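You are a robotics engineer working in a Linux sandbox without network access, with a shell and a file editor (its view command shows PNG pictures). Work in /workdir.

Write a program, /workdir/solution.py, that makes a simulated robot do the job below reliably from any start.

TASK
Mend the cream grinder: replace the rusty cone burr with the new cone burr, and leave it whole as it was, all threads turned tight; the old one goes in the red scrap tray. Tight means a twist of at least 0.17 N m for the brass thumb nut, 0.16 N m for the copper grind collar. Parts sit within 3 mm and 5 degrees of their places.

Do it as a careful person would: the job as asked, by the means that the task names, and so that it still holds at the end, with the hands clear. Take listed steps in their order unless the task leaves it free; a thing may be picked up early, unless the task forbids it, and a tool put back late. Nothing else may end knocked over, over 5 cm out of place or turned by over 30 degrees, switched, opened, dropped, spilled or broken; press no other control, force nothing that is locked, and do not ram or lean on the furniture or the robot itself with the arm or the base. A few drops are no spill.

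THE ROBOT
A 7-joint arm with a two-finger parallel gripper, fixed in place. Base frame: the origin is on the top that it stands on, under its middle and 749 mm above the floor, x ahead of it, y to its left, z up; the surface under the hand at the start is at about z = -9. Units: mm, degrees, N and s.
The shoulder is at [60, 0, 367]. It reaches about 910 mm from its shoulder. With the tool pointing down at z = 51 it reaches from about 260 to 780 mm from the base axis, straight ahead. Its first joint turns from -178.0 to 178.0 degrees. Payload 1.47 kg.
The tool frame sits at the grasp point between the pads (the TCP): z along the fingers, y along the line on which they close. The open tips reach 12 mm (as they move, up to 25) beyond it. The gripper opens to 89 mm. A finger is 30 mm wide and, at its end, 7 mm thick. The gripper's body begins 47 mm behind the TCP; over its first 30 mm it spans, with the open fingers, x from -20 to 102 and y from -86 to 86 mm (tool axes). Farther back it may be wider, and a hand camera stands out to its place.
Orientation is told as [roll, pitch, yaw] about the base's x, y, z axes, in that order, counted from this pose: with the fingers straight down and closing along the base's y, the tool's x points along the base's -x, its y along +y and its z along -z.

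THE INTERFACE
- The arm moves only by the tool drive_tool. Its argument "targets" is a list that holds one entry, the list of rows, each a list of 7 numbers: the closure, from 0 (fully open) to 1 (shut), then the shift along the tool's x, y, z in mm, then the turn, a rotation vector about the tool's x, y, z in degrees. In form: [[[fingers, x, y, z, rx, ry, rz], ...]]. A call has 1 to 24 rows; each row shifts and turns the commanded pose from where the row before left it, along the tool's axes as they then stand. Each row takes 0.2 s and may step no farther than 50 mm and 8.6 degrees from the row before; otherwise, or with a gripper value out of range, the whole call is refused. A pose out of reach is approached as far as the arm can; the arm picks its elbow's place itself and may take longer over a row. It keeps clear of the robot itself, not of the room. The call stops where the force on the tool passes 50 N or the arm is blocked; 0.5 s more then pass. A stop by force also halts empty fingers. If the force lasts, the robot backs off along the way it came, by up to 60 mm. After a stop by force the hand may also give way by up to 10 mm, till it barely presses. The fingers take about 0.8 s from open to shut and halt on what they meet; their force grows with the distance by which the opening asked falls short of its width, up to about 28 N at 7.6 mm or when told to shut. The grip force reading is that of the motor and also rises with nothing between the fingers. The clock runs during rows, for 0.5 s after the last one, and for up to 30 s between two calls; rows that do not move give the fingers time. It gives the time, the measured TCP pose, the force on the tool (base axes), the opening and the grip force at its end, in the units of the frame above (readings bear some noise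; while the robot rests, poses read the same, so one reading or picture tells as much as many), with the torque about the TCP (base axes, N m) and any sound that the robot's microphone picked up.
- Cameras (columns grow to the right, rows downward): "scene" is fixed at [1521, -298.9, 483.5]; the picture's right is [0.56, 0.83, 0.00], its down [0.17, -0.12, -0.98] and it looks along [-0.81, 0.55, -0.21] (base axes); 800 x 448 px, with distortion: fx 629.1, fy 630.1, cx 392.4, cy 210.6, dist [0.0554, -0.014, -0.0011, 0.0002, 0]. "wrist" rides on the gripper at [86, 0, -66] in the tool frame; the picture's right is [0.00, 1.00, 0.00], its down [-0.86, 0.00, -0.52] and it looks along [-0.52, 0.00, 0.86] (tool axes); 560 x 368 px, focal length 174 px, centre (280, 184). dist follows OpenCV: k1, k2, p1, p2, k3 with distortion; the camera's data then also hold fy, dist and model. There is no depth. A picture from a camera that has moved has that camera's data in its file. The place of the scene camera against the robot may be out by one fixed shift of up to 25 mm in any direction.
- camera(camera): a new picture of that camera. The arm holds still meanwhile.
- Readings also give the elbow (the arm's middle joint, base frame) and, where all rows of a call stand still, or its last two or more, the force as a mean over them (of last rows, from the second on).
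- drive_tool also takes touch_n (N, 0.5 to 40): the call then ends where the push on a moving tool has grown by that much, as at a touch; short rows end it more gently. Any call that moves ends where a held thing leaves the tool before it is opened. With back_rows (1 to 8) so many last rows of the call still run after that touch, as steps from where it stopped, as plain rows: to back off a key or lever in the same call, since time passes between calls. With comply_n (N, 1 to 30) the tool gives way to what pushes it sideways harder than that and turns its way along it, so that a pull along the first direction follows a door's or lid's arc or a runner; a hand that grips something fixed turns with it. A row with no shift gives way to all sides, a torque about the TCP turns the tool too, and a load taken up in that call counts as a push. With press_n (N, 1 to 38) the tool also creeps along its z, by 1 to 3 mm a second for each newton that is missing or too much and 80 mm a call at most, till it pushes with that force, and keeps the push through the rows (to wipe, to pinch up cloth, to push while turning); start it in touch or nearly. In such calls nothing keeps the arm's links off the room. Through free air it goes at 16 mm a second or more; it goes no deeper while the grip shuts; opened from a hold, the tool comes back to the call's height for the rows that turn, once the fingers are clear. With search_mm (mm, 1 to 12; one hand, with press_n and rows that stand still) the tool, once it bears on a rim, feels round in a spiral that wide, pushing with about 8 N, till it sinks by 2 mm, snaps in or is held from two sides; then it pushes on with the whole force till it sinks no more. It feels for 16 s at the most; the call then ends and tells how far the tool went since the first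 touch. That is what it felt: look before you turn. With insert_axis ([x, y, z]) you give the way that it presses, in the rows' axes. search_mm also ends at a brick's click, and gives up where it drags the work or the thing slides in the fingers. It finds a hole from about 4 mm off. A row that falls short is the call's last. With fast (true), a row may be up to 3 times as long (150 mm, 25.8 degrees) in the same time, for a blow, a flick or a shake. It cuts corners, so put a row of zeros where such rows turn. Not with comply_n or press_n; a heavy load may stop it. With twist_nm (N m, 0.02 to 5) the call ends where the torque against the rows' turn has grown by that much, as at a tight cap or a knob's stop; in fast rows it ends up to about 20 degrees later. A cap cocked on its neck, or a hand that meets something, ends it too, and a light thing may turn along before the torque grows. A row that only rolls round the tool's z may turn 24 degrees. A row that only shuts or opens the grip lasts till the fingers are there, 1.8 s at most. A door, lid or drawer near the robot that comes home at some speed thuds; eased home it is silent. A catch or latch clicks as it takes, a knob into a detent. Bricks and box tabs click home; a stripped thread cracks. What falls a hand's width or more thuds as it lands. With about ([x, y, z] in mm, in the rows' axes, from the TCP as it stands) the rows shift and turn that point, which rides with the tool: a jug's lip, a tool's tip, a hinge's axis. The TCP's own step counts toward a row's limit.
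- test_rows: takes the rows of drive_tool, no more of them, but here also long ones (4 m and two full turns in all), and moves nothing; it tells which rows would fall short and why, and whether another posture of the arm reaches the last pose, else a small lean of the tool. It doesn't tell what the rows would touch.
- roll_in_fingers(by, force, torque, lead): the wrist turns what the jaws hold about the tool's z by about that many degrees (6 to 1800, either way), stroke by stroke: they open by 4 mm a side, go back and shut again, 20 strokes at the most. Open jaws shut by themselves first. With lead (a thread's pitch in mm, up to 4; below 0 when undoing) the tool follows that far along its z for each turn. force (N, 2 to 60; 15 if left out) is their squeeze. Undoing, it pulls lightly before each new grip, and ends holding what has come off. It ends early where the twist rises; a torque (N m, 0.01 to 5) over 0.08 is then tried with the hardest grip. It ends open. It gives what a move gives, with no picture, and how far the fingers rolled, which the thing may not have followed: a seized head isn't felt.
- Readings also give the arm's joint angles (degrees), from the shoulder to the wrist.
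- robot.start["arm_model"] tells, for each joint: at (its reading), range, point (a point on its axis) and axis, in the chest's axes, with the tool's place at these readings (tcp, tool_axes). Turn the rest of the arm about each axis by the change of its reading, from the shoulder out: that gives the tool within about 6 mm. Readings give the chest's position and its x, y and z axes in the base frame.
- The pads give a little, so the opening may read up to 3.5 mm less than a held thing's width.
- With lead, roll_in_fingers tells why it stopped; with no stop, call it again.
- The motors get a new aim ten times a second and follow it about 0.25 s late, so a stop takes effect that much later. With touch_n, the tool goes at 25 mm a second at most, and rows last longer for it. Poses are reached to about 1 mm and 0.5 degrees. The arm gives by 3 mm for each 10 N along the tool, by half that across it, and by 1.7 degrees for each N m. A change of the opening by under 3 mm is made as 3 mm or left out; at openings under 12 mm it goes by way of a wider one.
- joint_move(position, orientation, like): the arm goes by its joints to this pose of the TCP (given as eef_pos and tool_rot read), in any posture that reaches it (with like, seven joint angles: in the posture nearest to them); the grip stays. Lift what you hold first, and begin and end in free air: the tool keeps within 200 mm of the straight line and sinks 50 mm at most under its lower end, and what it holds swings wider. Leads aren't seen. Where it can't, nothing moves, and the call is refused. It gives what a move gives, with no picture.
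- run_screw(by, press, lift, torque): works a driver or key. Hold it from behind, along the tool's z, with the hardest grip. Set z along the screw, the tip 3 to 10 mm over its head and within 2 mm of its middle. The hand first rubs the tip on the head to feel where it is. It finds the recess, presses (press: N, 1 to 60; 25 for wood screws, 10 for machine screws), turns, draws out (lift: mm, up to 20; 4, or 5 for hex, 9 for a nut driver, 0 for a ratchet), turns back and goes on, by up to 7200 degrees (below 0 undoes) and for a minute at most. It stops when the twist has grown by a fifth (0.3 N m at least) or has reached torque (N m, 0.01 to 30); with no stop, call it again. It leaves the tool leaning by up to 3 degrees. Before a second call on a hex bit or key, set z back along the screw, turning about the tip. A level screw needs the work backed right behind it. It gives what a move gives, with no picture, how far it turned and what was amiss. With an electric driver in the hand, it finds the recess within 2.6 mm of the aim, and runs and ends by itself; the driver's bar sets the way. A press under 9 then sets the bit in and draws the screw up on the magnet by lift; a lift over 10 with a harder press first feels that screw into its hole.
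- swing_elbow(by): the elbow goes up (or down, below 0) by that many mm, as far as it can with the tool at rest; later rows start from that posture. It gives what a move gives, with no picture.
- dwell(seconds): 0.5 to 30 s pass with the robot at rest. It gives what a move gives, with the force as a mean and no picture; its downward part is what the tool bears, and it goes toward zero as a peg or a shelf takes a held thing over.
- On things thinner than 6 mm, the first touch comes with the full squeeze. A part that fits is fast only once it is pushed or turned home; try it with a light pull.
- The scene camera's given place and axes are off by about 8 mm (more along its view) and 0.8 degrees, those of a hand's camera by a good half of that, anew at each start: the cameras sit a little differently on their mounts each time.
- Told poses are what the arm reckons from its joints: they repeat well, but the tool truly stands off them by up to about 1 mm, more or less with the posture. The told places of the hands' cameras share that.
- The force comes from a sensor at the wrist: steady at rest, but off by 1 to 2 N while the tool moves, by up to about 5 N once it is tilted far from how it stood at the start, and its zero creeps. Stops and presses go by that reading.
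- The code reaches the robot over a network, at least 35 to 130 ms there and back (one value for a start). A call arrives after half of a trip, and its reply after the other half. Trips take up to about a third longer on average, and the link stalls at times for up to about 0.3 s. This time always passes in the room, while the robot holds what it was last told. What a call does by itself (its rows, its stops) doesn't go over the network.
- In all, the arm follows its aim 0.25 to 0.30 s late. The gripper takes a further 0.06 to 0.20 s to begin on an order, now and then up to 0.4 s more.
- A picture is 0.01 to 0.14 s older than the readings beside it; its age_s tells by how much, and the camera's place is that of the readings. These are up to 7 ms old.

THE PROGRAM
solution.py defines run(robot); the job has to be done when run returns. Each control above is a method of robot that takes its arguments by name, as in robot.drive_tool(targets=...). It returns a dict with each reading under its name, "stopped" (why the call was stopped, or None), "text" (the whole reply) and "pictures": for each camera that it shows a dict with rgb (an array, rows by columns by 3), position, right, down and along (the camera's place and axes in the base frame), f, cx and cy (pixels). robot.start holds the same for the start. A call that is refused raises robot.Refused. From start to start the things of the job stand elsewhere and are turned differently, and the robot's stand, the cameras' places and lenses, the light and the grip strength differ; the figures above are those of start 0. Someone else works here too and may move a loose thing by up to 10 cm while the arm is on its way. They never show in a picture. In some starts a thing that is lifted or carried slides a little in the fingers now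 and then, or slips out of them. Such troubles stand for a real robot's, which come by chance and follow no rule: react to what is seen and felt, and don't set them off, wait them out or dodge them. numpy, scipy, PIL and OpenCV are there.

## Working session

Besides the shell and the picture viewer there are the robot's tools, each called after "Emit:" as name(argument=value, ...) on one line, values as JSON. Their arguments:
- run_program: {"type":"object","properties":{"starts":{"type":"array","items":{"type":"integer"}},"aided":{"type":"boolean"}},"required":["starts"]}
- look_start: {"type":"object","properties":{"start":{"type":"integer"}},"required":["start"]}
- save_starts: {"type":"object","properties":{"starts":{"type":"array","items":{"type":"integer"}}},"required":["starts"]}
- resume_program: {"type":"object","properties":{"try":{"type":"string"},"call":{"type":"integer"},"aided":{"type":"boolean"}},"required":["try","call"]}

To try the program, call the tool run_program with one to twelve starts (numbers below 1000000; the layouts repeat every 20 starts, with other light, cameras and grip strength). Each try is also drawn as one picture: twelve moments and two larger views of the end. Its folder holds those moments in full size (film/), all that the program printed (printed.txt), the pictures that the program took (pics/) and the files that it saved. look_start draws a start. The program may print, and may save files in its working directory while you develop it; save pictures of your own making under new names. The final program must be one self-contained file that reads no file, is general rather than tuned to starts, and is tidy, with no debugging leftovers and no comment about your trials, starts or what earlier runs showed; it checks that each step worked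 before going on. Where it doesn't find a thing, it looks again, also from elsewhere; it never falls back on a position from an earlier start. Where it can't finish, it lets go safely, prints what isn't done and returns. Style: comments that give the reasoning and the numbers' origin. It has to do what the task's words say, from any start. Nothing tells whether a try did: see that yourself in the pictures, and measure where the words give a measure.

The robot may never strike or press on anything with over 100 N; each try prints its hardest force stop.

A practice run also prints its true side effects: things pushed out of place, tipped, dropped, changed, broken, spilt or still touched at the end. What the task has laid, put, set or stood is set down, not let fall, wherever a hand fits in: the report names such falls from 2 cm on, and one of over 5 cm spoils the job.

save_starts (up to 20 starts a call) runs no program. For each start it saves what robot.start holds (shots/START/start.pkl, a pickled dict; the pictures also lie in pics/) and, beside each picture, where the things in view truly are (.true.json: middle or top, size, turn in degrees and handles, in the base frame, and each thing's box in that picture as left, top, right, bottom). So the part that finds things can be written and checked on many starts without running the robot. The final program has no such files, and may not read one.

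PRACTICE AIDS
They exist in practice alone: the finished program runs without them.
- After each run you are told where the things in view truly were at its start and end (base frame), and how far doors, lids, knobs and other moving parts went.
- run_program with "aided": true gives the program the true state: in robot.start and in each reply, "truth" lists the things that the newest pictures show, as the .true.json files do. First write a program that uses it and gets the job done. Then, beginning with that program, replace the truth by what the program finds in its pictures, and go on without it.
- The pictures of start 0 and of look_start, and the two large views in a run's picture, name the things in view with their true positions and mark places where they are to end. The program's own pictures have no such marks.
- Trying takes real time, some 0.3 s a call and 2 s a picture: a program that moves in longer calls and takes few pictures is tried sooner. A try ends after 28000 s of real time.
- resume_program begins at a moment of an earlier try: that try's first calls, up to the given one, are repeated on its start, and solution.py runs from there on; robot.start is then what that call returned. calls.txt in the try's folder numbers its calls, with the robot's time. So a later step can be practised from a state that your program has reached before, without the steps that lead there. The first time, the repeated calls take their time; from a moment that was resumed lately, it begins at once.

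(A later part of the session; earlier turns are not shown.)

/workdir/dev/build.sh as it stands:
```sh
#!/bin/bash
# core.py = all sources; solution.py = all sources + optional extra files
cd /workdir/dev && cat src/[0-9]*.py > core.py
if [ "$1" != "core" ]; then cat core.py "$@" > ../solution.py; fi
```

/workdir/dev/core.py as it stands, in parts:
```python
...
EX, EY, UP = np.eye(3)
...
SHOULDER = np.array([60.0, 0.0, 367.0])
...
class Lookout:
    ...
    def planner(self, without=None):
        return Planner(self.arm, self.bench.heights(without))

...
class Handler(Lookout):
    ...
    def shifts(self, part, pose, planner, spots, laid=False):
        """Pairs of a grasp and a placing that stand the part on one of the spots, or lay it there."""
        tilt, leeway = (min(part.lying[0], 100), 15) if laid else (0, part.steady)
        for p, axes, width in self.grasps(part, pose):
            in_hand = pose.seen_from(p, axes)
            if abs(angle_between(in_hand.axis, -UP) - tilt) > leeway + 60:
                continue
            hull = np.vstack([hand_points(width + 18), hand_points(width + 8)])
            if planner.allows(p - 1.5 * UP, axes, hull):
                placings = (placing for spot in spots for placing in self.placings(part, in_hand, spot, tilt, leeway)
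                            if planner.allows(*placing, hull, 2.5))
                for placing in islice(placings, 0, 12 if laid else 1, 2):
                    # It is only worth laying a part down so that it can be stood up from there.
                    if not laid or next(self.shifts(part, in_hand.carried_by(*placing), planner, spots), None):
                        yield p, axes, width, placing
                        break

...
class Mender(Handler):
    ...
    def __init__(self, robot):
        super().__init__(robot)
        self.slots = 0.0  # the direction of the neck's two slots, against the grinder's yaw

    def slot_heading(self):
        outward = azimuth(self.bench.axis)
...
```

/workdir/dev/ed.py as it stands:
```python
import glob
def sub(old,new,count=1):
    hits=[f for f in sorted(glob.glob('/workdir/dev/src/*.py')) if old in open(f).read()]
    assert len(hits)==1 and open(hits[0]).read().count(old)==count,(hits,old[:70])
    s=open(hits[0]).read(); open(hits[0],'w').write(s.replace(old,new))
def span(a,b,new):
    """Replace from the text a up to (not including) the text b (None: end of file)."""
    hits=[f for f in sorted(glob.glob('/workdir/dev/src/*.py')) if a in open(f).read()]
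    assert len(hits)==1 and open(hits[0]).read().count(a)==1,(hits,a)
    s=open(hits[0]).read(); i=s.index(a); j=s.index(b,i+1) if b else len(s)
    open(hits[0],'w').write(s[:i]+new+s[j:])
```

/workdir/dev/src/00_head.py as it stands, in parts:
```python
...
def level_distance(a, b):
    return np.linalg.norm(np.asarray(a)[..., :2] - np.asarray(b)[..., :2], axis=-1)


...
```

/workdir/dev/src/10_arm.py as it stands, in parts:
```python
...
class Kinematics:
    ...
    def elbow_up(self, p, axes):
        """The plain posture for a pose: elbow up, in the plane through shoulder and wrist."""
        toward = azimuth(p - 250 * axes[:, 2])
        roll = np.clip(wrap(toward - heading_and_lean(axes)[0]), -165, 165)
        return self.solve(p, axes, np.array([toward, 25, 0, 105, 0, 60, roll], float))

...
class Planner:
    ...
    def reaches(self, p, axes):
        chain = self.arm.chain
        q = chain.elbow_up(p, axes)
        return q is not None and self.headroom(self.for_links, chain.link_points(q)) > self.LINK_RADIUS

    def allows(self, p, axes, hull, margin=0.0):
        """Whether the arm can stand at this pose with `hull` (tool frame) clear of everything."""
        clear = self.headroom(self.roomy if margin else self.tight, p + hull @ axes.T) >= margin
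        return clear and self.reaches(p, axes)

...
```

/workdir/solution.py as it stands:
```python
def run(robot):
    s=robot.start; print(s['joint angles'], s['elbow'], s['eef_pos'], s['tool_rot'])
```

View /workdir/v/s.png

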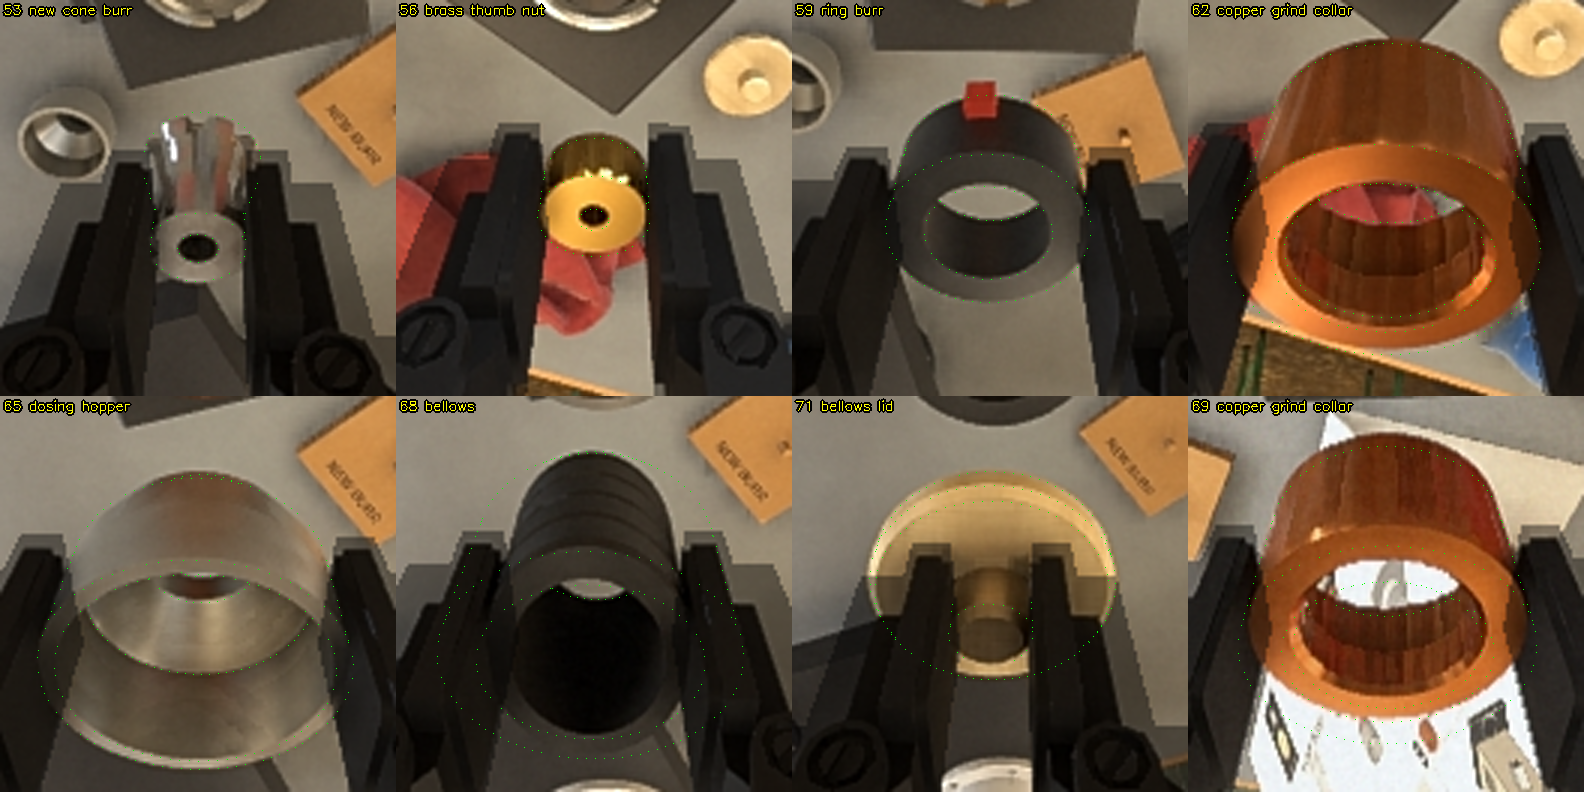

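```bash
cd /workdir/dev; python3 - <<'E'
from ed import *
sub("            if planner.allows(p - 1.5 * UP, axes, hull):","            if planner.allows(p - 1.5 * UP, axes, hull) and planner.reaches(p + 70 * UP, axes):")
sub('''        chain = self.arm.chain
        q = chain.elbow_up(p, axes)
''','''        if level_distance(p - self.WRIST_BACK * axes[:, 2], SHOULDER) < 225:  # the arm would fold onto itself
            return False
        chain = self.arm.chain
        q = chain.elbow_up(p, axes)
''')
sub("        self.slots = 0.0  # the direction of the neck's two slots, against the grinder's yaw\n","        self.slots = 0.0  # the direction of the neck's two slots, against the grinder's yaw\n        self.idle_twist = 0.0  # what the torque sensor reads with the fingers open\n")
E
./build.sh trace.py; python3 t_plan.py 5 6 7 17
```

```text
5 0 0 199 #0 w20 lean 10 side -139 y 0.0 put 10/0 resid 0 1s
6 0 0 204 #0 w20 lean 5 side -18 y 0.0 put 5/0 resid 0 1s
7 0 0 763 #0 w20 lean 10 side -14 y 0.0 put 10/0 resid 0 2s
17 0 0 747 #0 w20 lean 10 side -148 y 0.0 put 10/0 resid 0 1s
```

Emit:
run_program(starts=[0,1,2,3,4,5,6,7,8,9], aided=true)

```text
start 0: the program ran to its end; ended at 1209 s after 530 calls; force stops 0; side effects: none; picture: runs/014_start0/film.png
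truly, at the start (base frame, mm): cream grinder middle [425.0, 297.0, 82.0], turned 13.0 degrees; new cone burr middle [512.0, 445.0, 3.0], turned -77.0 degrees; dosing hopper middle [421.0, 316.0, 182.0], turned 13.0 degrees; bellows middle [421.0, 316.0, 217.0], turned 13.0 degrees; bellows lid middle [421.0, 316.0, 246.0], turned 13.0 degrees; copper grind collar middle [421.0, 316.0, 151.0], turned 13.0 degrees; red scrap tray top [133.0, 395.0, -5.0], turned 29.0 degrees; red scrap tray middle [133.0, 395.0, 4.0], turned 29.0 degrees; blue napkin middle [-30.0, 613.0, 8.0], its own corners [[-95.0, 509.0, -8.0], [-1.0, 509.0, -8.0], [-33.0, 716.0, -8.0], [-98.0, 586.0, 16.0]], 25% lying open
truly, at the end (base frame, mm): cream grinder middle [425.0, 297.0, 82.0], turned 13.0 degrees; dosing hopper middle [422.0, 316.0, 182.0], turned 12.0 degrees; bellows middle [422.0, 316.0, 217.0], turned 14.0 degrees; bellows lid middle [422.0, 316.0, 246.0], turned 13.0 degrees; copper grind collar middle [421.0, 316.0, 151.0], turned 61.0 degrees; rusty cone burr middle [135.0, 397.0, 10.0], turned 57.0 degrees; red scrap tray top [133.0, 395.0, -5.0], turned 29.0 degrees; spare part card middle [603.0, 429.0, 3.0], turned 7.0 degrees; red scrap tray middle [133.0, 395.0, 4.0], turned 29.0 degrees
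truly, parts that move: brown cake box inner wall turns from 90 (shut) to 0 (open) degrees: 0 at the start, 0 to 0 on the way, 0 at the end
Trying again: the new cone burr cannot be reached.
Trying again: the new cone burr cannot be reached.
Trying again: the new cone burr cannot be reached.
Trying again: the new cone burr does not go into its place.
Done.

start 1: the program ran to its end; ended at 877 s after 423 calls; force stops 0; side effects: none; picture: runs/014_start1/film.png
truly, at the start (base frame, mm): cream grinder middle [428.0, 367.0, 86.0], turned 14.0 degrees; new cone burr middle [686.0, 389.0, 7.0], turned -103.0 degrees; dosing hopper middle [423.0, 386.0, 186.0], turned 14.0 degrees; bellows middle [423.0, 386.0, 221.0], turned 14.0 degrees; bellows lid middle [423.0, 386.0, 250.0], turned 14.0 degrees; copper grind collar middle [423.0, 386.0, 155.0], turned 14.0 degrees; red scrap tray top [189.0, 397.0, -1.0], turned 32.0 degrees
truly, at the end (base frame, mm): cream grinder middle [428.0, 368.0, 86.0], turned 14.0 degrees; dosing hopper middle [423.0, 387.0, 186.0], turned 14.0 degrees; bellows middle [424.0, 387.0, 221.0], turned 14.0 degrees; bellows lid middle [425.0, 388.0, 250.0], turned 13.0 degrees; copper grind collar middle [423.0, 386.0, 155.0], turned 64.0 degrees; rusty cone burr middle [189.0, 396.0, 14.0], turned 41.0 degrees; red scrap tray top [189.0, 397.0, -1.0], turned 32.0 degrees; spare part card middle [604.0, 425.0, 7.0], turned -22.0 degrees; red scrap tray middle [189.0, 397.0, 7.0], turned 32.0 degrees; red t-shirt middle [352.0, 680.0, 17.0], its own corners (two of the hem, then the upper outer ends) [[379.0, 631.0, -2.0], [346.0, 683.0, -3.0], [411.0, 717.0, -4.0], [240.0, 628.0, -4.0]], the middle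 of its top edge [313.0, 723.0, -3.0], 22% lying open; grinder leaflet middle [688.0, 653.0, 128.0], turned 14.0 degrees
Trying again: the new cone burr cannot be reached.
Trying again: the new cone burr does not go into its place.
Done.

start 2: the program ran to its end; ended at 764 s after 391 calls; force stops 0; side effects: none; picture: runs/014_start2/film.png
truly, at the start (base frame, mm): cream grinder middle [252.0, 375.0, 87.0], turned -37.0 degrees; new cone burr middle [372.0, 189.0, 23.0], turned 11.0 degrees; dosing hopper middle [264.0, 390.0, 187.0], turned -37.0 degrees; bellows middle [264.0, 390.0, 222.0], turned -37.0 degrees; bellows lid middle [264.0, 390.0, 251.0], turned -37.0 degrees; copper grind collar middle [264.0, 390.0, 156.0], turned -37.0 degrees; red scrap tray top [189.0, 692.0, 0.0], turned -55.0 degrees; spare part card middle [363.0, 220.0, 8.0], turned -74.0 degrees
truly, at the end (base frame, mm): cream grinder middle [252.0, 375.0, 87.0], turned -37.0 degrees; dosing hopper middle [263.0, 391.0, 187.0], turned -38.0 degrees; bellows middle [264.0, 392.0, 222.0], turned -39.0 degrees; bellows lid middle [264.0, 391.0, 251.0], turned -37.0 degrees; copper grind collar middle [264.0, 390.0, 156.0], turned 11.0 degrees; rusty cone burr middle [189.0, 689.0, 15.0], turned -20.0 degrees; red scrap tray top [189.0, 692.0, 0.0], turned -55.0 degrees; spare part card middle [364.0, 220.0, 8.0], turned -74.0 degrees; red t-shirt middle [559.0, 524.0, 18.0], its own corners (two of the hem, then the upper outer ends) [[514.0, 491.0, -1.0], [561.0, 531.0, -2.0], [603.0, 470.0, -3.0], [493.0, 628.0, -2.0]], the middle of its top edge [596.0, 568.0, -2.0], 22% lying open; red scrap tray middle [189.0, 692.0, 9.0], turned -55.0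 degrees
Trying again: the new cone burr does not go into its place.
Trying again: the new cone burr does not go into its place.
Trying again: the new cone burr does not go into its place.
Done.

start 3: the program ran to its end; ended at 753 s after 386 calls; force stops 0; side effects: none; picture: runs/014_start3/film.png
truly, at the start (base frame, mm): cream grinder middle [392.0, 446.0, 84.0], turned 22.0 degrees; new cone burr middle [562.0, 369.0, 20.0], turned 63.0 degrees; dosing hopper middle [385.0, 464.0, 184.0], turned 22.0 degrees; bellows middle [385.0, 464.0, 220.0], turned 22.0 degrees; bellows lid middle [385.0, 464.0, 248.0], turned 22.0 degrees; copper grind collar middle [385.0, 464.0, 154.0], turned 22.0 degrees; red scrap tray top [158.0, 438.0, -3.0], turned 13.0 degrees
truly, at the end (base frame, mm): cream grinder middle [392.0, 446.0, 84.0], turned 22.0 degrees; dosing hopper middle [386.0, 465.0, 184.0], turned 22.0 degrees; bellows middle [386.0, 465.0, 220.0], turned 31.0 degrees; bellows lid middle [387.0, 465.0, 248.0], turned -8.0 degrees; copper grind collar middle [385.0, 464.0, 154.0], turned 70.0 degrees; rusty cone burr middle [160.0, 437.0, 12.0], turned 45.0 degrees; red scrap tray top [158.0, 438.0, -3.0], turned 13.0 degrees; red t-shirt middle [344.0, 668.0, 15.0], its own corners (two of the hem, then the upper outer ends) [[369.0, 618.0, -4.0], [338.0, 672.0, -5.0], [404.0, 703.0, -6.0], [230.0, 620.0, -5.0]], the middle of its top edge [307.0, 712.0, -5.0], 22% lying open; red scrap tray middle [158.0, 438.0, 6.0], turned 13.0 degrees; spare part card middle [611.0, 374.0, 5.0], turned -6.0 degrees; grinder leaflet middle [709.0, 583.0, 126.0], turned 5.0 degrees
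Trying again: the new cone burr does not go into its place.
Done.

start 4: the program ran to its end; ended at 1382 s after 510 calls; force stops 1, the hardest at 50 N; side effects: burr hopper on the floor; burr bellows on the floor; picture: runs/014_start4/film.png
truly, at the start (base frame, mm): cream grinder middle [483.0, 195.0, 85.0], turned -38.0 degrees; new cone burr middle [710.0, 272.0, 21.0], turned -136.0 degrees; dosing hopper middle [495.0, 210.0, 184.0], turned -38.0 degrees; bellows middle [495.0, 210.0, 220.0], turned -38.0 degrees; bellows lid middle [495.0, 210.0, 248.0], turned -38.0 degrees; copper grind collar middle [495.0, 210.0, 154.0], turned -38.0 degrees; red scrap tray top [271.0, 275.0, -2.0], turned -10.0 degrees
truly, at the end (base frame, mm): cream grinder middle [667.0, 97.0, 54.0], turned 149.0 degrees; new cone burr middle [730.0, 81.0, 34.0], turned -120.0 degrees; ring burr middle [729.0, 82.0, 34.0], turned 151.0 degrees; brass thumb nut middle [748.0, 71.0, 28.0], turned 63.0 degrees; copper grind collar middle [733.0, 80.0, 34.0], turned 77.0 degrees; rusty cone burr middle [272.0, 276.0, 13.0], turned -15.0 degrees; spare part card middle [711.0, 232.0, 6.0], turned -8.0 degrees
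Trying again: the brass thumb nut slipped out of the fingers.
Trying again: the arm was stopped on its way.
Trying again: the bellows slipped out of the fingers.
Trying again: the bellows is nowhere to be seen.
Trying again: the bellows is nowhere to be seen.
Not done: the bellows is nowhere to be seen.

start 5: the program ran to its end; ended at 734 s after 375 calls; force stops 0; side effects: none; picture: runs/014_start5/film.png
truly, at the start (base frame, mm): cream grinder middle [382.0, 213.0, 85.0], turned -103.0 degrees; new cone burr middle [249.0, 64.0, 21.0], turned 178.0 degrees; dosing hopper middle [400.0, 209.0, 185.0], turned -103.0 degrees; bellows middle [400.0, 209.0, 220.0], turned -103.0 degrees; bellows lid middle [400.0, 209.0, 249.0], turned -103.0 degrees; copper grind collar middle [400.0, 209.0, 154.0], turned -103.0 degrees; red scrap tray top [650.0, 99.0, -2.0], turned 154.0 degrees; grinder leaflet middle [184.0, -215.0, 127.0], turned -174.0 degrees
truly, at the end (base frame, mm): cream grinder middle [382.0, 213.0, 85.0], turned -102.0 degrees; dosing hopper middle [401.0, 209.0, 185.0], turned -102.0 degrees; bellows middle [402.0, 210.0, 220.0], turned -102.0 degrees; bellows lid middle [402.0, 210.0, 249.0], turned -102.0 degrees; copper grind collar middle [400.0, 209.0, 154.0], turned -80.0 degrees; rusty cone burr middle [652.0, 98.0, 13.0], turned -124.0 degrees; red scrap tray top [650.0, 99.0, -2.0], turned 154.0 degrees; spare part card middle [211.0, 55.0, 6.0], turned -156.0 degrees; red scrap tray middle [650.0, 99.0, 6.0], turned 154.0 degrees
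truly, parts that move: brown cake box lid turns from 90 (shut) to 0 (open) degrees: 0 at the start, 0 to 0 on the way, 0 at the end; brown cake box back wall turns from 90 (shut) to 0 (open) degrees: -0 at the start, -0 to -0 on the way, -0 at the end; brown cake box right back ear turns from 90 (shut) to 0 (open) degrees: 0 at the start, 0 to 0 on the way, 0 at the end; brown cake box right lid wing turns from 90 (shut) to 0 (open) degrees: 0 at the start, 0 to 0 on the way, 0 at the end
Done.

start 6: the program ran to its end; ended at 793 s after 378 calls; force stops 0; side effects: none; picture: runs/014_start6/film.png
truly, at the start (base frame, mm): cream grinder middle [219.0, 420.0, 82.0], turned -144.0 degrees; new cone burr middle [231.0, 113.0, 18.0], turned 130.0 degrees; dosing hopper middle [231.0, 404.0, 182.0], turned -144.0 degrees; bellows middle [231.0, 404.0, 218.0], turned -144.0 degrees; bellows lid middle [231.0, 404.0, 246.0], turned -144.0 degrees; copper grind collar middle [231.0, 404.0, 151.0], turned -144.0 degrees; red scrap tray top [439.0, 524.0, -5.0], turned -128.0 degrees
truly, at the end (base frame, mm): cream grinder middle [220.0, 420.0, 82.0], turned -144.0 degrees; dosing hopper middle [231.0, 405.0, 182.0], turned -145.0 degrees; bellows middle [232.0, 406.0, 218.0], turned -146.0 degrees; bellows lid middle [231.0, 405.0, 246.0], turned -144.0 degrees; copper grind collar middle [231.0, 405.0, 152.0], turned -93.0 degrees; rusty cone burr middle [441.0, 526.0, 10.0], turned -156.0 degrees; red scrap tray top [439.0, 524.0, -5.0], turned -128.0 degrees; red scrap tray middle [439.0, 524.0, 4.0], turned -128.0 degrees; spare part card middle [267.0, 133.0, 3.0], turned -115.0 degrees
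Trying again: the arm was stopped on its way.
Done.

start 7: the program ran to its end; ended at 618 s after 292 calls; force stops 0; side effects: none; picture: runs/014_start7/film.png
truly, at the start (base frame, mm): cream grinder middle [561.0, 200.0, 89.0], turned -42.0 degrees; new cone burr middle [802.0, 180.0, 25.0], turned -147.0 degrees; dosing hopper middle [574.0, 214.0, 189.0], turned -42.0 degrees; bellows middle [574.0, 214.0, 224.0], turned -42.0 degrees; bellows lid middle [574.0, 214.0, 253.0], turned -42.0 degrees; copper grind collar middle [574.0, 214.0, 158.0], turned -42.0 degrees; red scrap tray top [340.0, 355.0, 2.0], turned 1.0 degrees
truly, at the end (base frame, mm): cream grinder middle [561.0, 200.0, 89.0], turned -42.0 degrees; new cone burr middle [575.0, 214.0, 155.0], turned -117.0 degrees; ring burr middle [396.0, 227.0, 9.0], turned 35.0 degrees; dosing hopper middle [559.0, 36.0, 20.0], turned -61.0 degrees; bellows middle [498.0, 371.0, 19.0], turned -21.0 degrees; bellows lid middle [672.0, 72.0, 12.0], turned -58.0 degrees; brass thumb nut middle [574.0, 214.0, 179.0], turned -125.0 degrees; copper grind collar middle [379.0, 36.0, 15.0], turned 144.0 degrees; rusty cone burr middle [343.0, 357.0, 17.0], turned -14.0 degrees; red scrap tray top [340.0, 355.0, 2.0], turned 1.0 degrees; spare part card middle [767.0, 219.0, 10.0], turned -11.0 degrees; red scrap tray middle [340.0, 355.0, 10.0], turned 1.0 degrees; grinder leaflet middle [887.0, 377.0, 131.0], turned -9.0 degrees; red t-shirt middle [589.0, 551.0, 20.0], its own corners (two of the hem, then the upper outer ends) [[601.0, 497.0, 1.0], [584.0, 557.0, 0.0], [657.0, 569.0, -1.0], [467.0, 534.0, -1.0]], the middle of its top edge [565.0, 603.0, 0.0], 22% lying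 open
truly, parts that move: brown cake box right front ear turns from 90 (shut) to 0 (open) degrees: -0 at the start, -0 to -0 on the way, -0 at the end
Trying again: the copper grind collar slipped out of the fingers.
Trying again: the new cone burr does not go into its place.
Not done: row 1 steps farther than a row can; nothing moved.

start 8: the program ran to its end; ended at 659 s after 192 calls; force stops 0; side effects: none; picture: runs/014_start8/film.png
truly, at the start (base frame, mm): cream grinder middle [584.0, -44.0, 90.0], turned -45.0 degrees; new cone burr middle [806.0, -161.0, 19.0], turned -106.0 degrees; dosing hopper middle [597.0, -31.0, 190.0], turned -45.0 degrees; bellows middle [597.0, -31.0, 225.0], turned -45.0 degrees; bellows lid middle [597.0, -31.0, 254.0], turned -45.0 degrees; copper grind collar middle [597.0, -31.0, 159.0], turned -45.0 degrees; red scrap tray top [433.0, 145.0, 3.0], turned -35.0 degrees
truly, at the end (base frame, mm): cream grinder middle [584.0, -44.0, 90.0], turned -45.0 degrees; new cone burr middle [806.0, -161.0, 19.0], turned -106.0 degrees; dosing hopper middle [597.0, -31.0, 190.0], turned -45.0 degrees; bellows middle [597.0, -31.0, 225.0], turned -45.0 degrees; bellows lid middle [597.0, -31.0, 254.0], turned -45.0 degrees; copper grind collar middle [597.0, -31.0, 159.0], turned -45.0 degrees; red scrap tray top [433.0, 145.0, 3.0], turned -35.0 degrees; spare part card middle [769.0, -104.0, 11.0], turned -43.0 degrees; red scrap tray middle [433.0, 145.0, 12.0], turned -35.0 degrees; red t-shirt middle [765.0, 240.0, 21.0], its own corners (two of the hem, then the upper outer ends) [[752.0, 186.0, 2.0], [763.0, 247.0, 1.0], [834.0, 227.0, 0.0], [648.0, 277.0, 1.0]], the middle of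 its top edge [766.0, 297.0, 1.0], 22% lying open
Trying again: the fingers missed the new cone burr.
Trying again: the new cone burr cannot be reached.
Trying again: the new cone burr cannot be reached.
Not done: the fingers missed the new cone burr.

start 9: the program ran to its end; ended at 737 s after 371 calls; force stops 0; side effects: none; picture: runs/014_start9/film.png
truly, at the start (base frame, mm): cream grinder middle [513.0, 208.0, 86.0], turned -25.0 degrees; new cone burr middle [736.0, 237.0, 22.0], turned 73.0 degrees; dosing hopper middle [521.0, 225.0, 186.0], turned -25.0 degrees; bellows middle [521.0, 225.0, 221.0], turned -25.0 degrees; bellows lid middle [521.0, 225.0, 250.0], turned -25.0 degrees; copper grind collar middle [521.0, 225.0, 155.0], turned -25.0 degrees; red scrap tray top [328.0, 311.0, -1.0], turned -2.0 degrees; red scrap tray middle [328.0, 311.0, 8.0], turned -2.0 degrees
truly, at the end (base frame, mm): cream grinder middle [513.0, 208.0, 86.0], turned -25.0 degrees; dosing hopper middle [521.0, 225.0, 186.0], turned -26.0 degrees; bellows middle [522.0, 226.0, 221.0], turned -27.0 degrees; bellows lid middle [523.0, 226.0, 250.0], turned -26.0 degrees; copper grind collar middle [521.0, 225.0, 155.0], turned -7.0 degrees; rusty cone burr middle [329.0, 310.0, 14.0], turned -2.0 degrees; red scrap tray top [328.0, 311.0, -1.0], turned -2.0 degrees; red scrap tray middle [328.0, 311.0, 8.0], turned -2.0 degrees; spare part card middle [782.0, 239.0, 7.0], turned -46.0 degrees; red t-shirt middle [595.0, 556.0, 17.0], its own corners (two of the hem, then the upper outer ends) [[606.0, 502.0, -2.0], [590.0, 562.0, -3.0], [663.0, 574.0, -4.0], [473.0, 540.0, -3.0]], the middle of its top edge [571.0, 609.0, -3.0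], 22% lying open
truly, parts that move: brown cake box front wall turns from 90 (shut) to 0 (open) degrees: -0 at the start, -0 to -0 on the way, -0 at the end; brown cake box wall top turns from 90 (shut) to 0 (open) degrees: -0 at the start, -0 to -0 on the way, -0 at the end; brown cake box inner wall turns from 90 (shut) to 0 (open) degrees: 0 at the start, 0 to 0 on the way, 0 at the end
Done.
```

```bash
cd /workdir; ls; ls runs | tail -20; wc -l dev/src/*; cat dev/src/00_head.py dev/src/10_arm.py
```

```text
dev
pics
runs
shots
solution.py
start0
v
011_start15
011_start16
011_start17
011_start18
011_start19
012_start13
012_start16
012_start2
012_start3
013_start2
014_start0
014_start1
014_start2
014_start3
014_start4
014_start5
014_start6
014_start7
014_start8
014_start9
   83 dev/src/00_head.py
  323 dev/src/10_arm.py
  291 dev/src/20_vision.py
  330 dev/src/30_things.py
  230 dev/src/40_look.py
  227 dev/src/50_handle.py
  289 dev/src/60_job.py
 1773 total
"""Replace the cone burr of the cream grinder.

The grinder is a stack of round parts on one upright axis. They come off from
the top, are stood on bare table, and go back in the leaflet's order. Every
part is measured with the hand camera before it is gripped and again in the
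fingers, so a part that has been moved or has slipped is dealt with as it is.

Units are mm, degrees, N and N m. Sizes of parts and of the hand were measured
in pictures and by touch; all places and heights are found anew at run time.
"""
import copy
import re
from dataclasses import dataclass
from functools import cache, cached_property
from itertools import islice

import cv2
import numpy as np
from scipy import ndimage
from scipy.optimize import least_squares
from scipy.spatial.transform import Rotation

EX, EY, UP = np.eye(3)


class Trouble(Exception):
    """A step did not work out; the message says which."""


class OutOfReach(Trouble):
    """There is no clear way for the arm to do something."""


def unit(v):
    v = np.asarray(v, float)
    return v / np.maximum(np.linalg.norm(v, axis=-1, keepdims=True), 1e-9)


def rot(vector):
    """Matrix of a rotation vector given in degrees."""
    return cv2.Rodrigues(np.radians(np.asarray(vector, float)))[0]


def rotvec(matrix):
    return Rotation.from_matrix(matrix).as_rotvec(degrees=True)


def wrap(angle, period=360.0):
    return (angle + period / 2) % period - period / 2


def compass(angle):
    """Level unit vector(s) at this angle from the base's x axis."""
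    a = np.radians(angle)
    return np.stack([np.cos(a), np.sin(a), np.zeros_like(a)], -1)


def bearing(v):
    return float(np.degrees(np.arctan2(v[1], v[0])))


def angle_between(a, b):
    return float(np.degrees(np.arccos(np.clip(unit(a) @ unit(b), -1, 1))))


def swing(a, b):
    """Rotation vector of the shortest turn from direction a to direction b."""
    return unit(np.cross(a, b)) * angle_between(a, b)


def at_height(p, z):
    return np.array([p[0], p[1], z], float)


def level_distance(a, b):
    return np.linalg.norm(np.asarray(a)[..., :2] - np.asarray(b)[..., :2], axis=-1)


def lattice(*axes):
    """All combinations of the given coordinates, one to a row."""
    return np.stack(np.meshgrid(*axes, indexing="ij"), -1).reshape(-1, len(axes)).astype(float)


# ---------------------------------------------------------------- the arm

FINGERS_DOWN = np.diag([-1.0, 1.0, -1.0])
SHOULDER = np.array([60.0, 0.0, 367.0])
FULL_OPENING = 89.0
MAX_ROWS = 24
ROW_SHIFT, ROW_TURN, ROW_ROLL = 45.0, 8.4, 23.5  # just inside drive_tool's limits


def tip_reach(opening):
    """How far the tips stand beyond the TCP: the fingers swing forward as they shut."""
    return float(np.interp(opening, [0, 20, 36, 58, 75, 89], [24.3, 25.3, 24.5, 21.6, 17.5, 12.2]))


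def azimuth(p):
    return bearing(p - SHOULDER)


def hand(heading, lean=(0, 0, 0)):
    """Tool axes: fingers down with the camera on the side `heading`, then leant over."""
    return rot(lean) @ rot(UP * (heading + 180)) @ FINGERS_DOWN


def heading_and_lean(axes):
    lean = swing(-UP, axes[:, 2])
    return bearing(rot(-lean) @ axes[:, 0]), lean


def outward_lean(p, angle):
    """The lean that points the fingers away from the robot, which lengthens its reach."""
    return np.cross(compass(azimuth(p)), UP) * angle


@cache
def hand_points(opening):
    """Points on the hull of fingers, body, camera and flange, in the tool's frame."""
    tip, half = tip_reach(opening), opening / 2
    points = []
    for back, thick in ((0, 7), (11, 7), (13, 14), (28, 14), (44, 15), (56, 26), (70, 42), (95, 42)):
        across = [side * (half + t) for side in (-1, 1) for t in (0, thick / 2, thick)]
        points.append(lattice(np.linspace(-15, 15, 5), across, [tip - back]))
    for z, depth, width in ((-47, 20, 52), (-77, 22, 58), (-105, 34, 55), (-130, 38, 45)):
        points.append(lattice([-depth, 0, depth], np.linspace(-width, width, 7), [z]))
    points.append(lattice([68, 86, 104], [-18, 0, 18], [-46, -66, -88]))
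    points += [45 * compass(np.arange(0, 360, 30)) + UP * z for z in (-155, -190, -225, -260)]
    return np.vstack(points)


class Kinematics:
    """The arm's chain, to foresee its reach and where its links will be."""

    def __init__(self, model, chest):
        self.zero = np.array(model["at"])
        self.low, self.high = np.array(model["range"]).T
        self.points = np.array(model["point"]) + chest
        self.axes = np.array(model["axis"])
        self.tcp = np.array(model["tcp"]) + chest
        self.tool = np.array(model["tool_axes"]).T

    def forward(self, q):
        turn, shift = np.eye(3), np.zeros(3)
        points, axes = [], []
        for point, axis, change in zip(self.points, self.axes, q - self.zero):
            points.append(turn @ point + shift)
            axes.append(turn @ axis)
            turn = turn @ rot(axis * change)
            shift = points[-1] - turn @ point
        return turn @ self.tcp + shift, turn @ self.tool, np.array(points), np.array(axes)

    def solve(self, p, axes, q):
        """Joint angles near q that reach the pose with a little to spare, or None."""
        spare = np.array([3, 3, 3, 3, 3, 3, 4.0])
        # The elbow is straight at about 23 degrees, and is not to come near that.
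        low = np.maximum(self.low + spare, [-999, -999, -999, 33, -999, -999, -999])
        for _ in range(30):
            now, now_axes, points, joint_axes = self.forward(q)
            error = np.r_[(p - now) / 300, np.radians(rotvec(axes @ now_axes.T))]
            if np.linalg.norm(error) < 0.006:
                return q
            jacobian = np.vstack([np.cross(joint_axes, now - points).T / 300, joint_axes.T])
            step = jacobian.T @ np.linalg.solve(jacobian @ jacobian.T + 1e-3 * np.eye(6), error)
            step = np.degrees(step) / max(1, np.abs(step).max() / 0.5)
            q = np.clip(q + step, low, self.high - spare)
        return None

    def elbow_up(self, p, axes):
        """The plain posture for a pose: elbow up, in the plane through shoulder and wrist."""
        toward = azimuth(p - 250 * axes[:, 2])
        roll = np.clip(wrap(toward - heading_and_lean(axes)[0]), -165, 165)
        return self.solve(p, axes, np.array([toward, 25, 0, 105, 0, 60, roll], float))

    def link_points(self, q):
        """Points along the middle of the upper arm and the forearm."""
        joints = self.forward(q)[2]
        return np.vstack([np.linspace(joints[1], joints[3], 5)[3:],
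                          np.linspace(joints[3], joints[5], 12)])


class Arm:
    """Moves given as poses in the base frame, on top of drive_tool's relative rows."""

    def __init__(self, robot):
        self.robot = robot
        self.read(robot.start)
        self.chain = Kinematics(robot.start["arm_model"], robot.start["chest position"])
        self.aim, self.aim_axes = self.p, self.axes  # the commanded pose
        self.closure = float(np.clip(1 - self.opening / FULL_OPENING, 0, 1))

    def read(self, reply):
        self.p = np.array(reply["eef_pos"], float)
        self.axes = Rotation.from_euler("xyz", reply["tool_rot"], degrees=True).as_matrix() @ FINGERS_DOWN
        self.q = np.array(reply["joint angles"], float)
        self.force = np.array(reply.get("mean force", reply["ft_force"]), float)
        self.twist = reply["torque"][2]
        self.opening = reply["opening"]
        self.squeeze = reply["gripper_force"]
        self.stopped = reply["stopped"]

    def drive(self, steps, **guards):
        """Run steps (shift, turn) in the tool's axes. True if they ran to their end."""
        for first in range(0, len(steps), MAX_ROWS):
            batch = np.array(steps[first:first + MAX_ROWS], float)
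            rows = [[self.closure, *step] for step in batch.tolist()]
            self.read(self.robot.drive_tool(targets=[rows], **guards))
            self.follow_aim(batch)
            if self.stopped:
                return False
        return True

    def follow_aim(self, steps):
        """Keep track of the commanded pose, from which the next rows will start."""
        halted = re.search(r"row (\d+)", self.stopped or "")
        last = int(halted.group(1)) if halted else None
        for number, step in enumerate(steps[:last], 1):
            shift, share = self.aim_axes @ step[:3], 1.0
            if number == last:
                share = (self.p - self.aim) @ shift / max(shift @ shift, 1e-6)
            self.aim = self.aim + share * shift
            self.aim_axes = self.aim_axes @ rot(np.clip(share, 0, 1) * step[3:])
        reset = self.stopped and "row's line" not in self.stopped
        if reset or np.linalg.norm(self.aim - self.p) > 10:
            self.aim, self.aim_axes = self.p, self.axes

    def settle(self):
        """In free air the tool is at its aim, give or take half a millimetre of scatter."""
        gap = self.p - self.aim
        self.aim = self.aim + gap * (1.0 if np.linalg.norm(gap) > 1.6 else 0.35)
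        gap = rotvec(self.axes @ self.aim_axes.T)
        self.aim_axes = rot(gap * (1.0 if np.linalg.norm(gap) > 0.9 else 0.25)) @ self.aim_axes

    def through(self, poses, pace=ROW_SHIFT, rest=0, **guards):
        """Go straight from pose to pose, `pace` mm a row, then stand for `rest` rows."""
        steps, p, axes = [], self.aim, self.aim_axes
        for goal, goal_axes in poses:
            shift, turn = goal - p, rotvec(axes.T @ goal_axes)
            count = int(max(np.linalg.norm(shift) / pace, np.linalg.norm(turn) / ROW_TURN)) + 1
            for _ in range(count):
                steps.append(np.r_[axes.T @ shift, turn] / count)
                axes = axes @ rot(turn / count)
            p = goal
        return self.drive(steps + [np.zeros(6)] * rest, **guards)

    def move(self, p, axes=None, **options):
        return self.through([(p, self.aim_axes if axes is None else axes)], **options)

    def roll(self, angle, advance=0.0, pace=ROW_ROLL, rest=0, **guards):
        """Turn about the tool's z (clockwise from above is positive) while advancing along it."""
        count = int(abs(angle) / pace) + 1
        step = np.array([0, 0, advance, 0, 0, angle]) / count
        return self.drive([step] * count + [np.zeros(6)] * rest, **guards)

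    @property
    def wound(self):
        """How far the hand is rolled clockwise from the middle of the last joint's range."""
        return wrap(azimuth(self.aim) - heading_and_lean(self.aim_axes)[0] - self.q[6]) + self.q[6]

    def set_opening(self, opening):
        """Have the fingers go to this opening during the next move."""
        self.closure = float(np.clip(1 - opening / FULL_OPENING, 0, 1))

    def fingers(self, opening):
        self.set_opening(opening)
        return self.drive([np.zeros(6)])

    def swing_to(self, p, axes):
        """Go by the joints into the plain posture. The tool sags on the way: use it high up."""
        posture = self.chain.elbow_up(p, axes)
        if posture is None:
            raise Trouble("a pose is out of the arm's reach")
        angles = Rotation.from_matrix(axes @ FINGERS_DOWN).as_euler("xyz", degrees=True)
        self.read(self.robot.joint_move(position=p.tolist(), orientation=angles.tolist(),
                                        like=posture.tolist()))
        self.aim, self.aim_axes = p, axes
        self.settle()


class HeightMap:
    """The top of whatever stands on the table, on a grid about the robot."""

    CELL, HALF = 4.0, 1200.0

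    def __init__(self, table):
        ticks = np.arange(-self.HALF, self.HALF, self.CELL)
        self.x, self.y = np.meshgrid(ticks, ticks)
        self.top = np.full(self.x.shape, table, np.float32)

    def local(self, centre, yaw):
        """The cells' coordinates in a frame at `centre`, turned by `yaw`."""
        (c, s, _), dx, dy = compass(yaw), self.x - centre[0], self.y - centre[1]
        return c * dx + s * dy, c * dy - s * dx

    def add(self, cells, top):
        self.top = np.where(cells, np.maximum(self.top, top), self.top).astype(np.float32)

    def add_box(self, centre, yaw, size, top):
        u, v = self.local(centre, yaw)
        self.add((abs(u) < size[0] / 2) & (abs(v) < size[1] / 2), top)

    def add_post(self, centre, radius, top):
        self.add(np.hypot(self.x - centre[0], self.y - centre[1]) < radius, top)

    def widened(self, by):
        size = 2 * int(round(by / self.CELL)) + 1
        return cv2.dilate(self.top, cv2.getStructuringElement(cv2.MORPH_ELLIPSE, (size, size)))

    def lookup(self, grid, points):
        cells = np.rint((points[..., :2] + self.HALF) / self.CELL).astype(int).clip(0, len(grid) - 1)
        return grid[cells[..., 1], cells[..., 0]]


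class Planner:
    """Checks poses and finds ways for the hand and the arm's links over a height map."""

    LINK_RADIUS = 52.0
    WRIST_BACK = 247.0  # from the TCP back to the wrist's middle

    def __init__(self, arm, heights):
        self.arm, self.heights = arm, heights
        self.tight = heights.widened(4)
        self.roomy = heights.widened(16)
        # Only the robot's own column and mast are taller than this, and it avoids those by itself.
        self.for_links = np.minimum(heights.widened(40), 270)

    def headroom(self, grid, points):
        return float((points[..., 2] - self.heights.lookup(grid, points)).min())

    def reaches(self, p, axes):
        if level_distance(p - self.WRIST_BACK * axes[:, 2], SHOULDER) < 225:  # the arm would fold onto itself
            return False
        chain = self.arm.chain
        q = chain.elbow_up(p, axes)
        return q is not None and self.headroom(self.for_links, chain.link_points(q)) > self.LINK_RADIUS

    def allows(self, p, axes, hull, margin=0.0):
        """Whether the arm can stand at this pose with `hull` (tool frame) clear of everything."""
        clear = self.headroom(self.roomy if margin else self.tight, p + hull @ axes.T) >= margin
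        return clear and self.reaches(p, axes)

    def within_reach(self, p, axes):
        """The point p, drawn in or pushed out as far as the wrist needs at that height."""
        wrist = p - self.WRIST_BACK * axes[:, 2] - SHOULDER
        out = np.hypot(wrist[0], wrist[1])
        # Upper arm and forearm span 640 mm; the wrist's own offset adds or takes the rest.
        farthest = np.sqrt(max(640.0 ** 2 - wrist[2] ** 2, 0)) + 50 * -axes[2, 2]
        return p + at_height(wrist, 0) / out * (np.clip(out, 260, farthest) - out)

    def arch(self, goal, goal_axes, height):
        """Poses up to `height`, round the shoulder to above the goal, and down to it."""
        start, start_axes = self.arm.aim, self.arm.aim_axes
        ends = []
        for p, axes in ((start, start_axes), (goal, goal_axes)):
            heading, lean = heading_and_lean(axes)
            top = self.within_reach(at_height(p, height), axes) if height > p[2] + 1 else p
            # The last joint cannot pass the side that faces the robot, so the
            # heading is counted from the outward direction and never wrapped.
            toward = azimuth(top - self.WRIST_BACK * axes[:, 2])
            roll = wrap(heading - toward)
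            if not ends:
                roll = wrap(roll + self.arm.q[6]) - self.arm.q[6]
            ends.append(np.r_[azimuth(top), level_distance(top, SHOULDER), top[2], toward + roll, lean])
        change = ends[1] - ends[0]
        length = np.linalg.norm([np.radians(change[0]) * max(ends[0][1], ends[1][1]), *change[1:3]])
        count = int(max(length / ROW_SHIFT, 1.05 * np.linalg.norm(change[3:]) / ROW_TURN)) + 2
        poses = [(at_height(SHOULDER + s[1] * compass(s[0]), s[2]), hand(s[3], s[4:]))
                 for s in np.linspace(*ends, count)]
        if np.linalg.norm(poses[0][0] - start) < 1:
            poses = poses[1:]
        if np.linalg.norm(poses[-1][0] - goal) > 1e-3:
            poses.append((goal, goal_axes))
        return poses

    def passable(self, poses, hull, berth):
        start, goal = self.arm.aim, poses[-1][0]
        p, checks = start, []
        for next_p, axes in poses:
            count = int(np.linalg.norm(next_p - p) / 20) + 2
            checks += [(between, axes) for between in np.linspace(p, next_p, count)[1:]]
            p = next_p
        first, last = start + hull @ self.arm.aim_axes.T, goal + hull @ poses[-1][1].T
        # Near its ends a way may be as tight as the ends themselves are.
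        least = min(0, self.headroom(self.tight, first), self.headroom(self.tight, last)) - 0.1
        for p, axes in checks:
            points = p + hull @ axes.T
            if min(abs(points - first).max(), abs(points - last).max()) < 45:
                if self.headroom(self.tight, points) < least:
                    return False
            elif self.headroom(self.roomy, points) < berth:
                return False
        return all(self.reaches(p, axes) for p, axes in checks[2::3])

    def route(self, goal, goal_axes, hull, berth=14.0):
        """The lowest way to a pose that passes `berth` above everything, or None."""
        lowest = min(self.arm.aim[2], goal[2])
        if level_distance(self.arm.aim, goal) > 100:
            # Low things may have been moved since they were seen, so long ways pass over them all.
            lowest = max(lowest, self.heights.top.min() + 52 - (hull @ goal_axes.T)[:, 2].min())
        for height in np.arange(lowest, 480, 30):
            poses = self.arch(goal, goal_axes, height)
            if self.passable(poses, hull, berth):
                return poses
        return None
```

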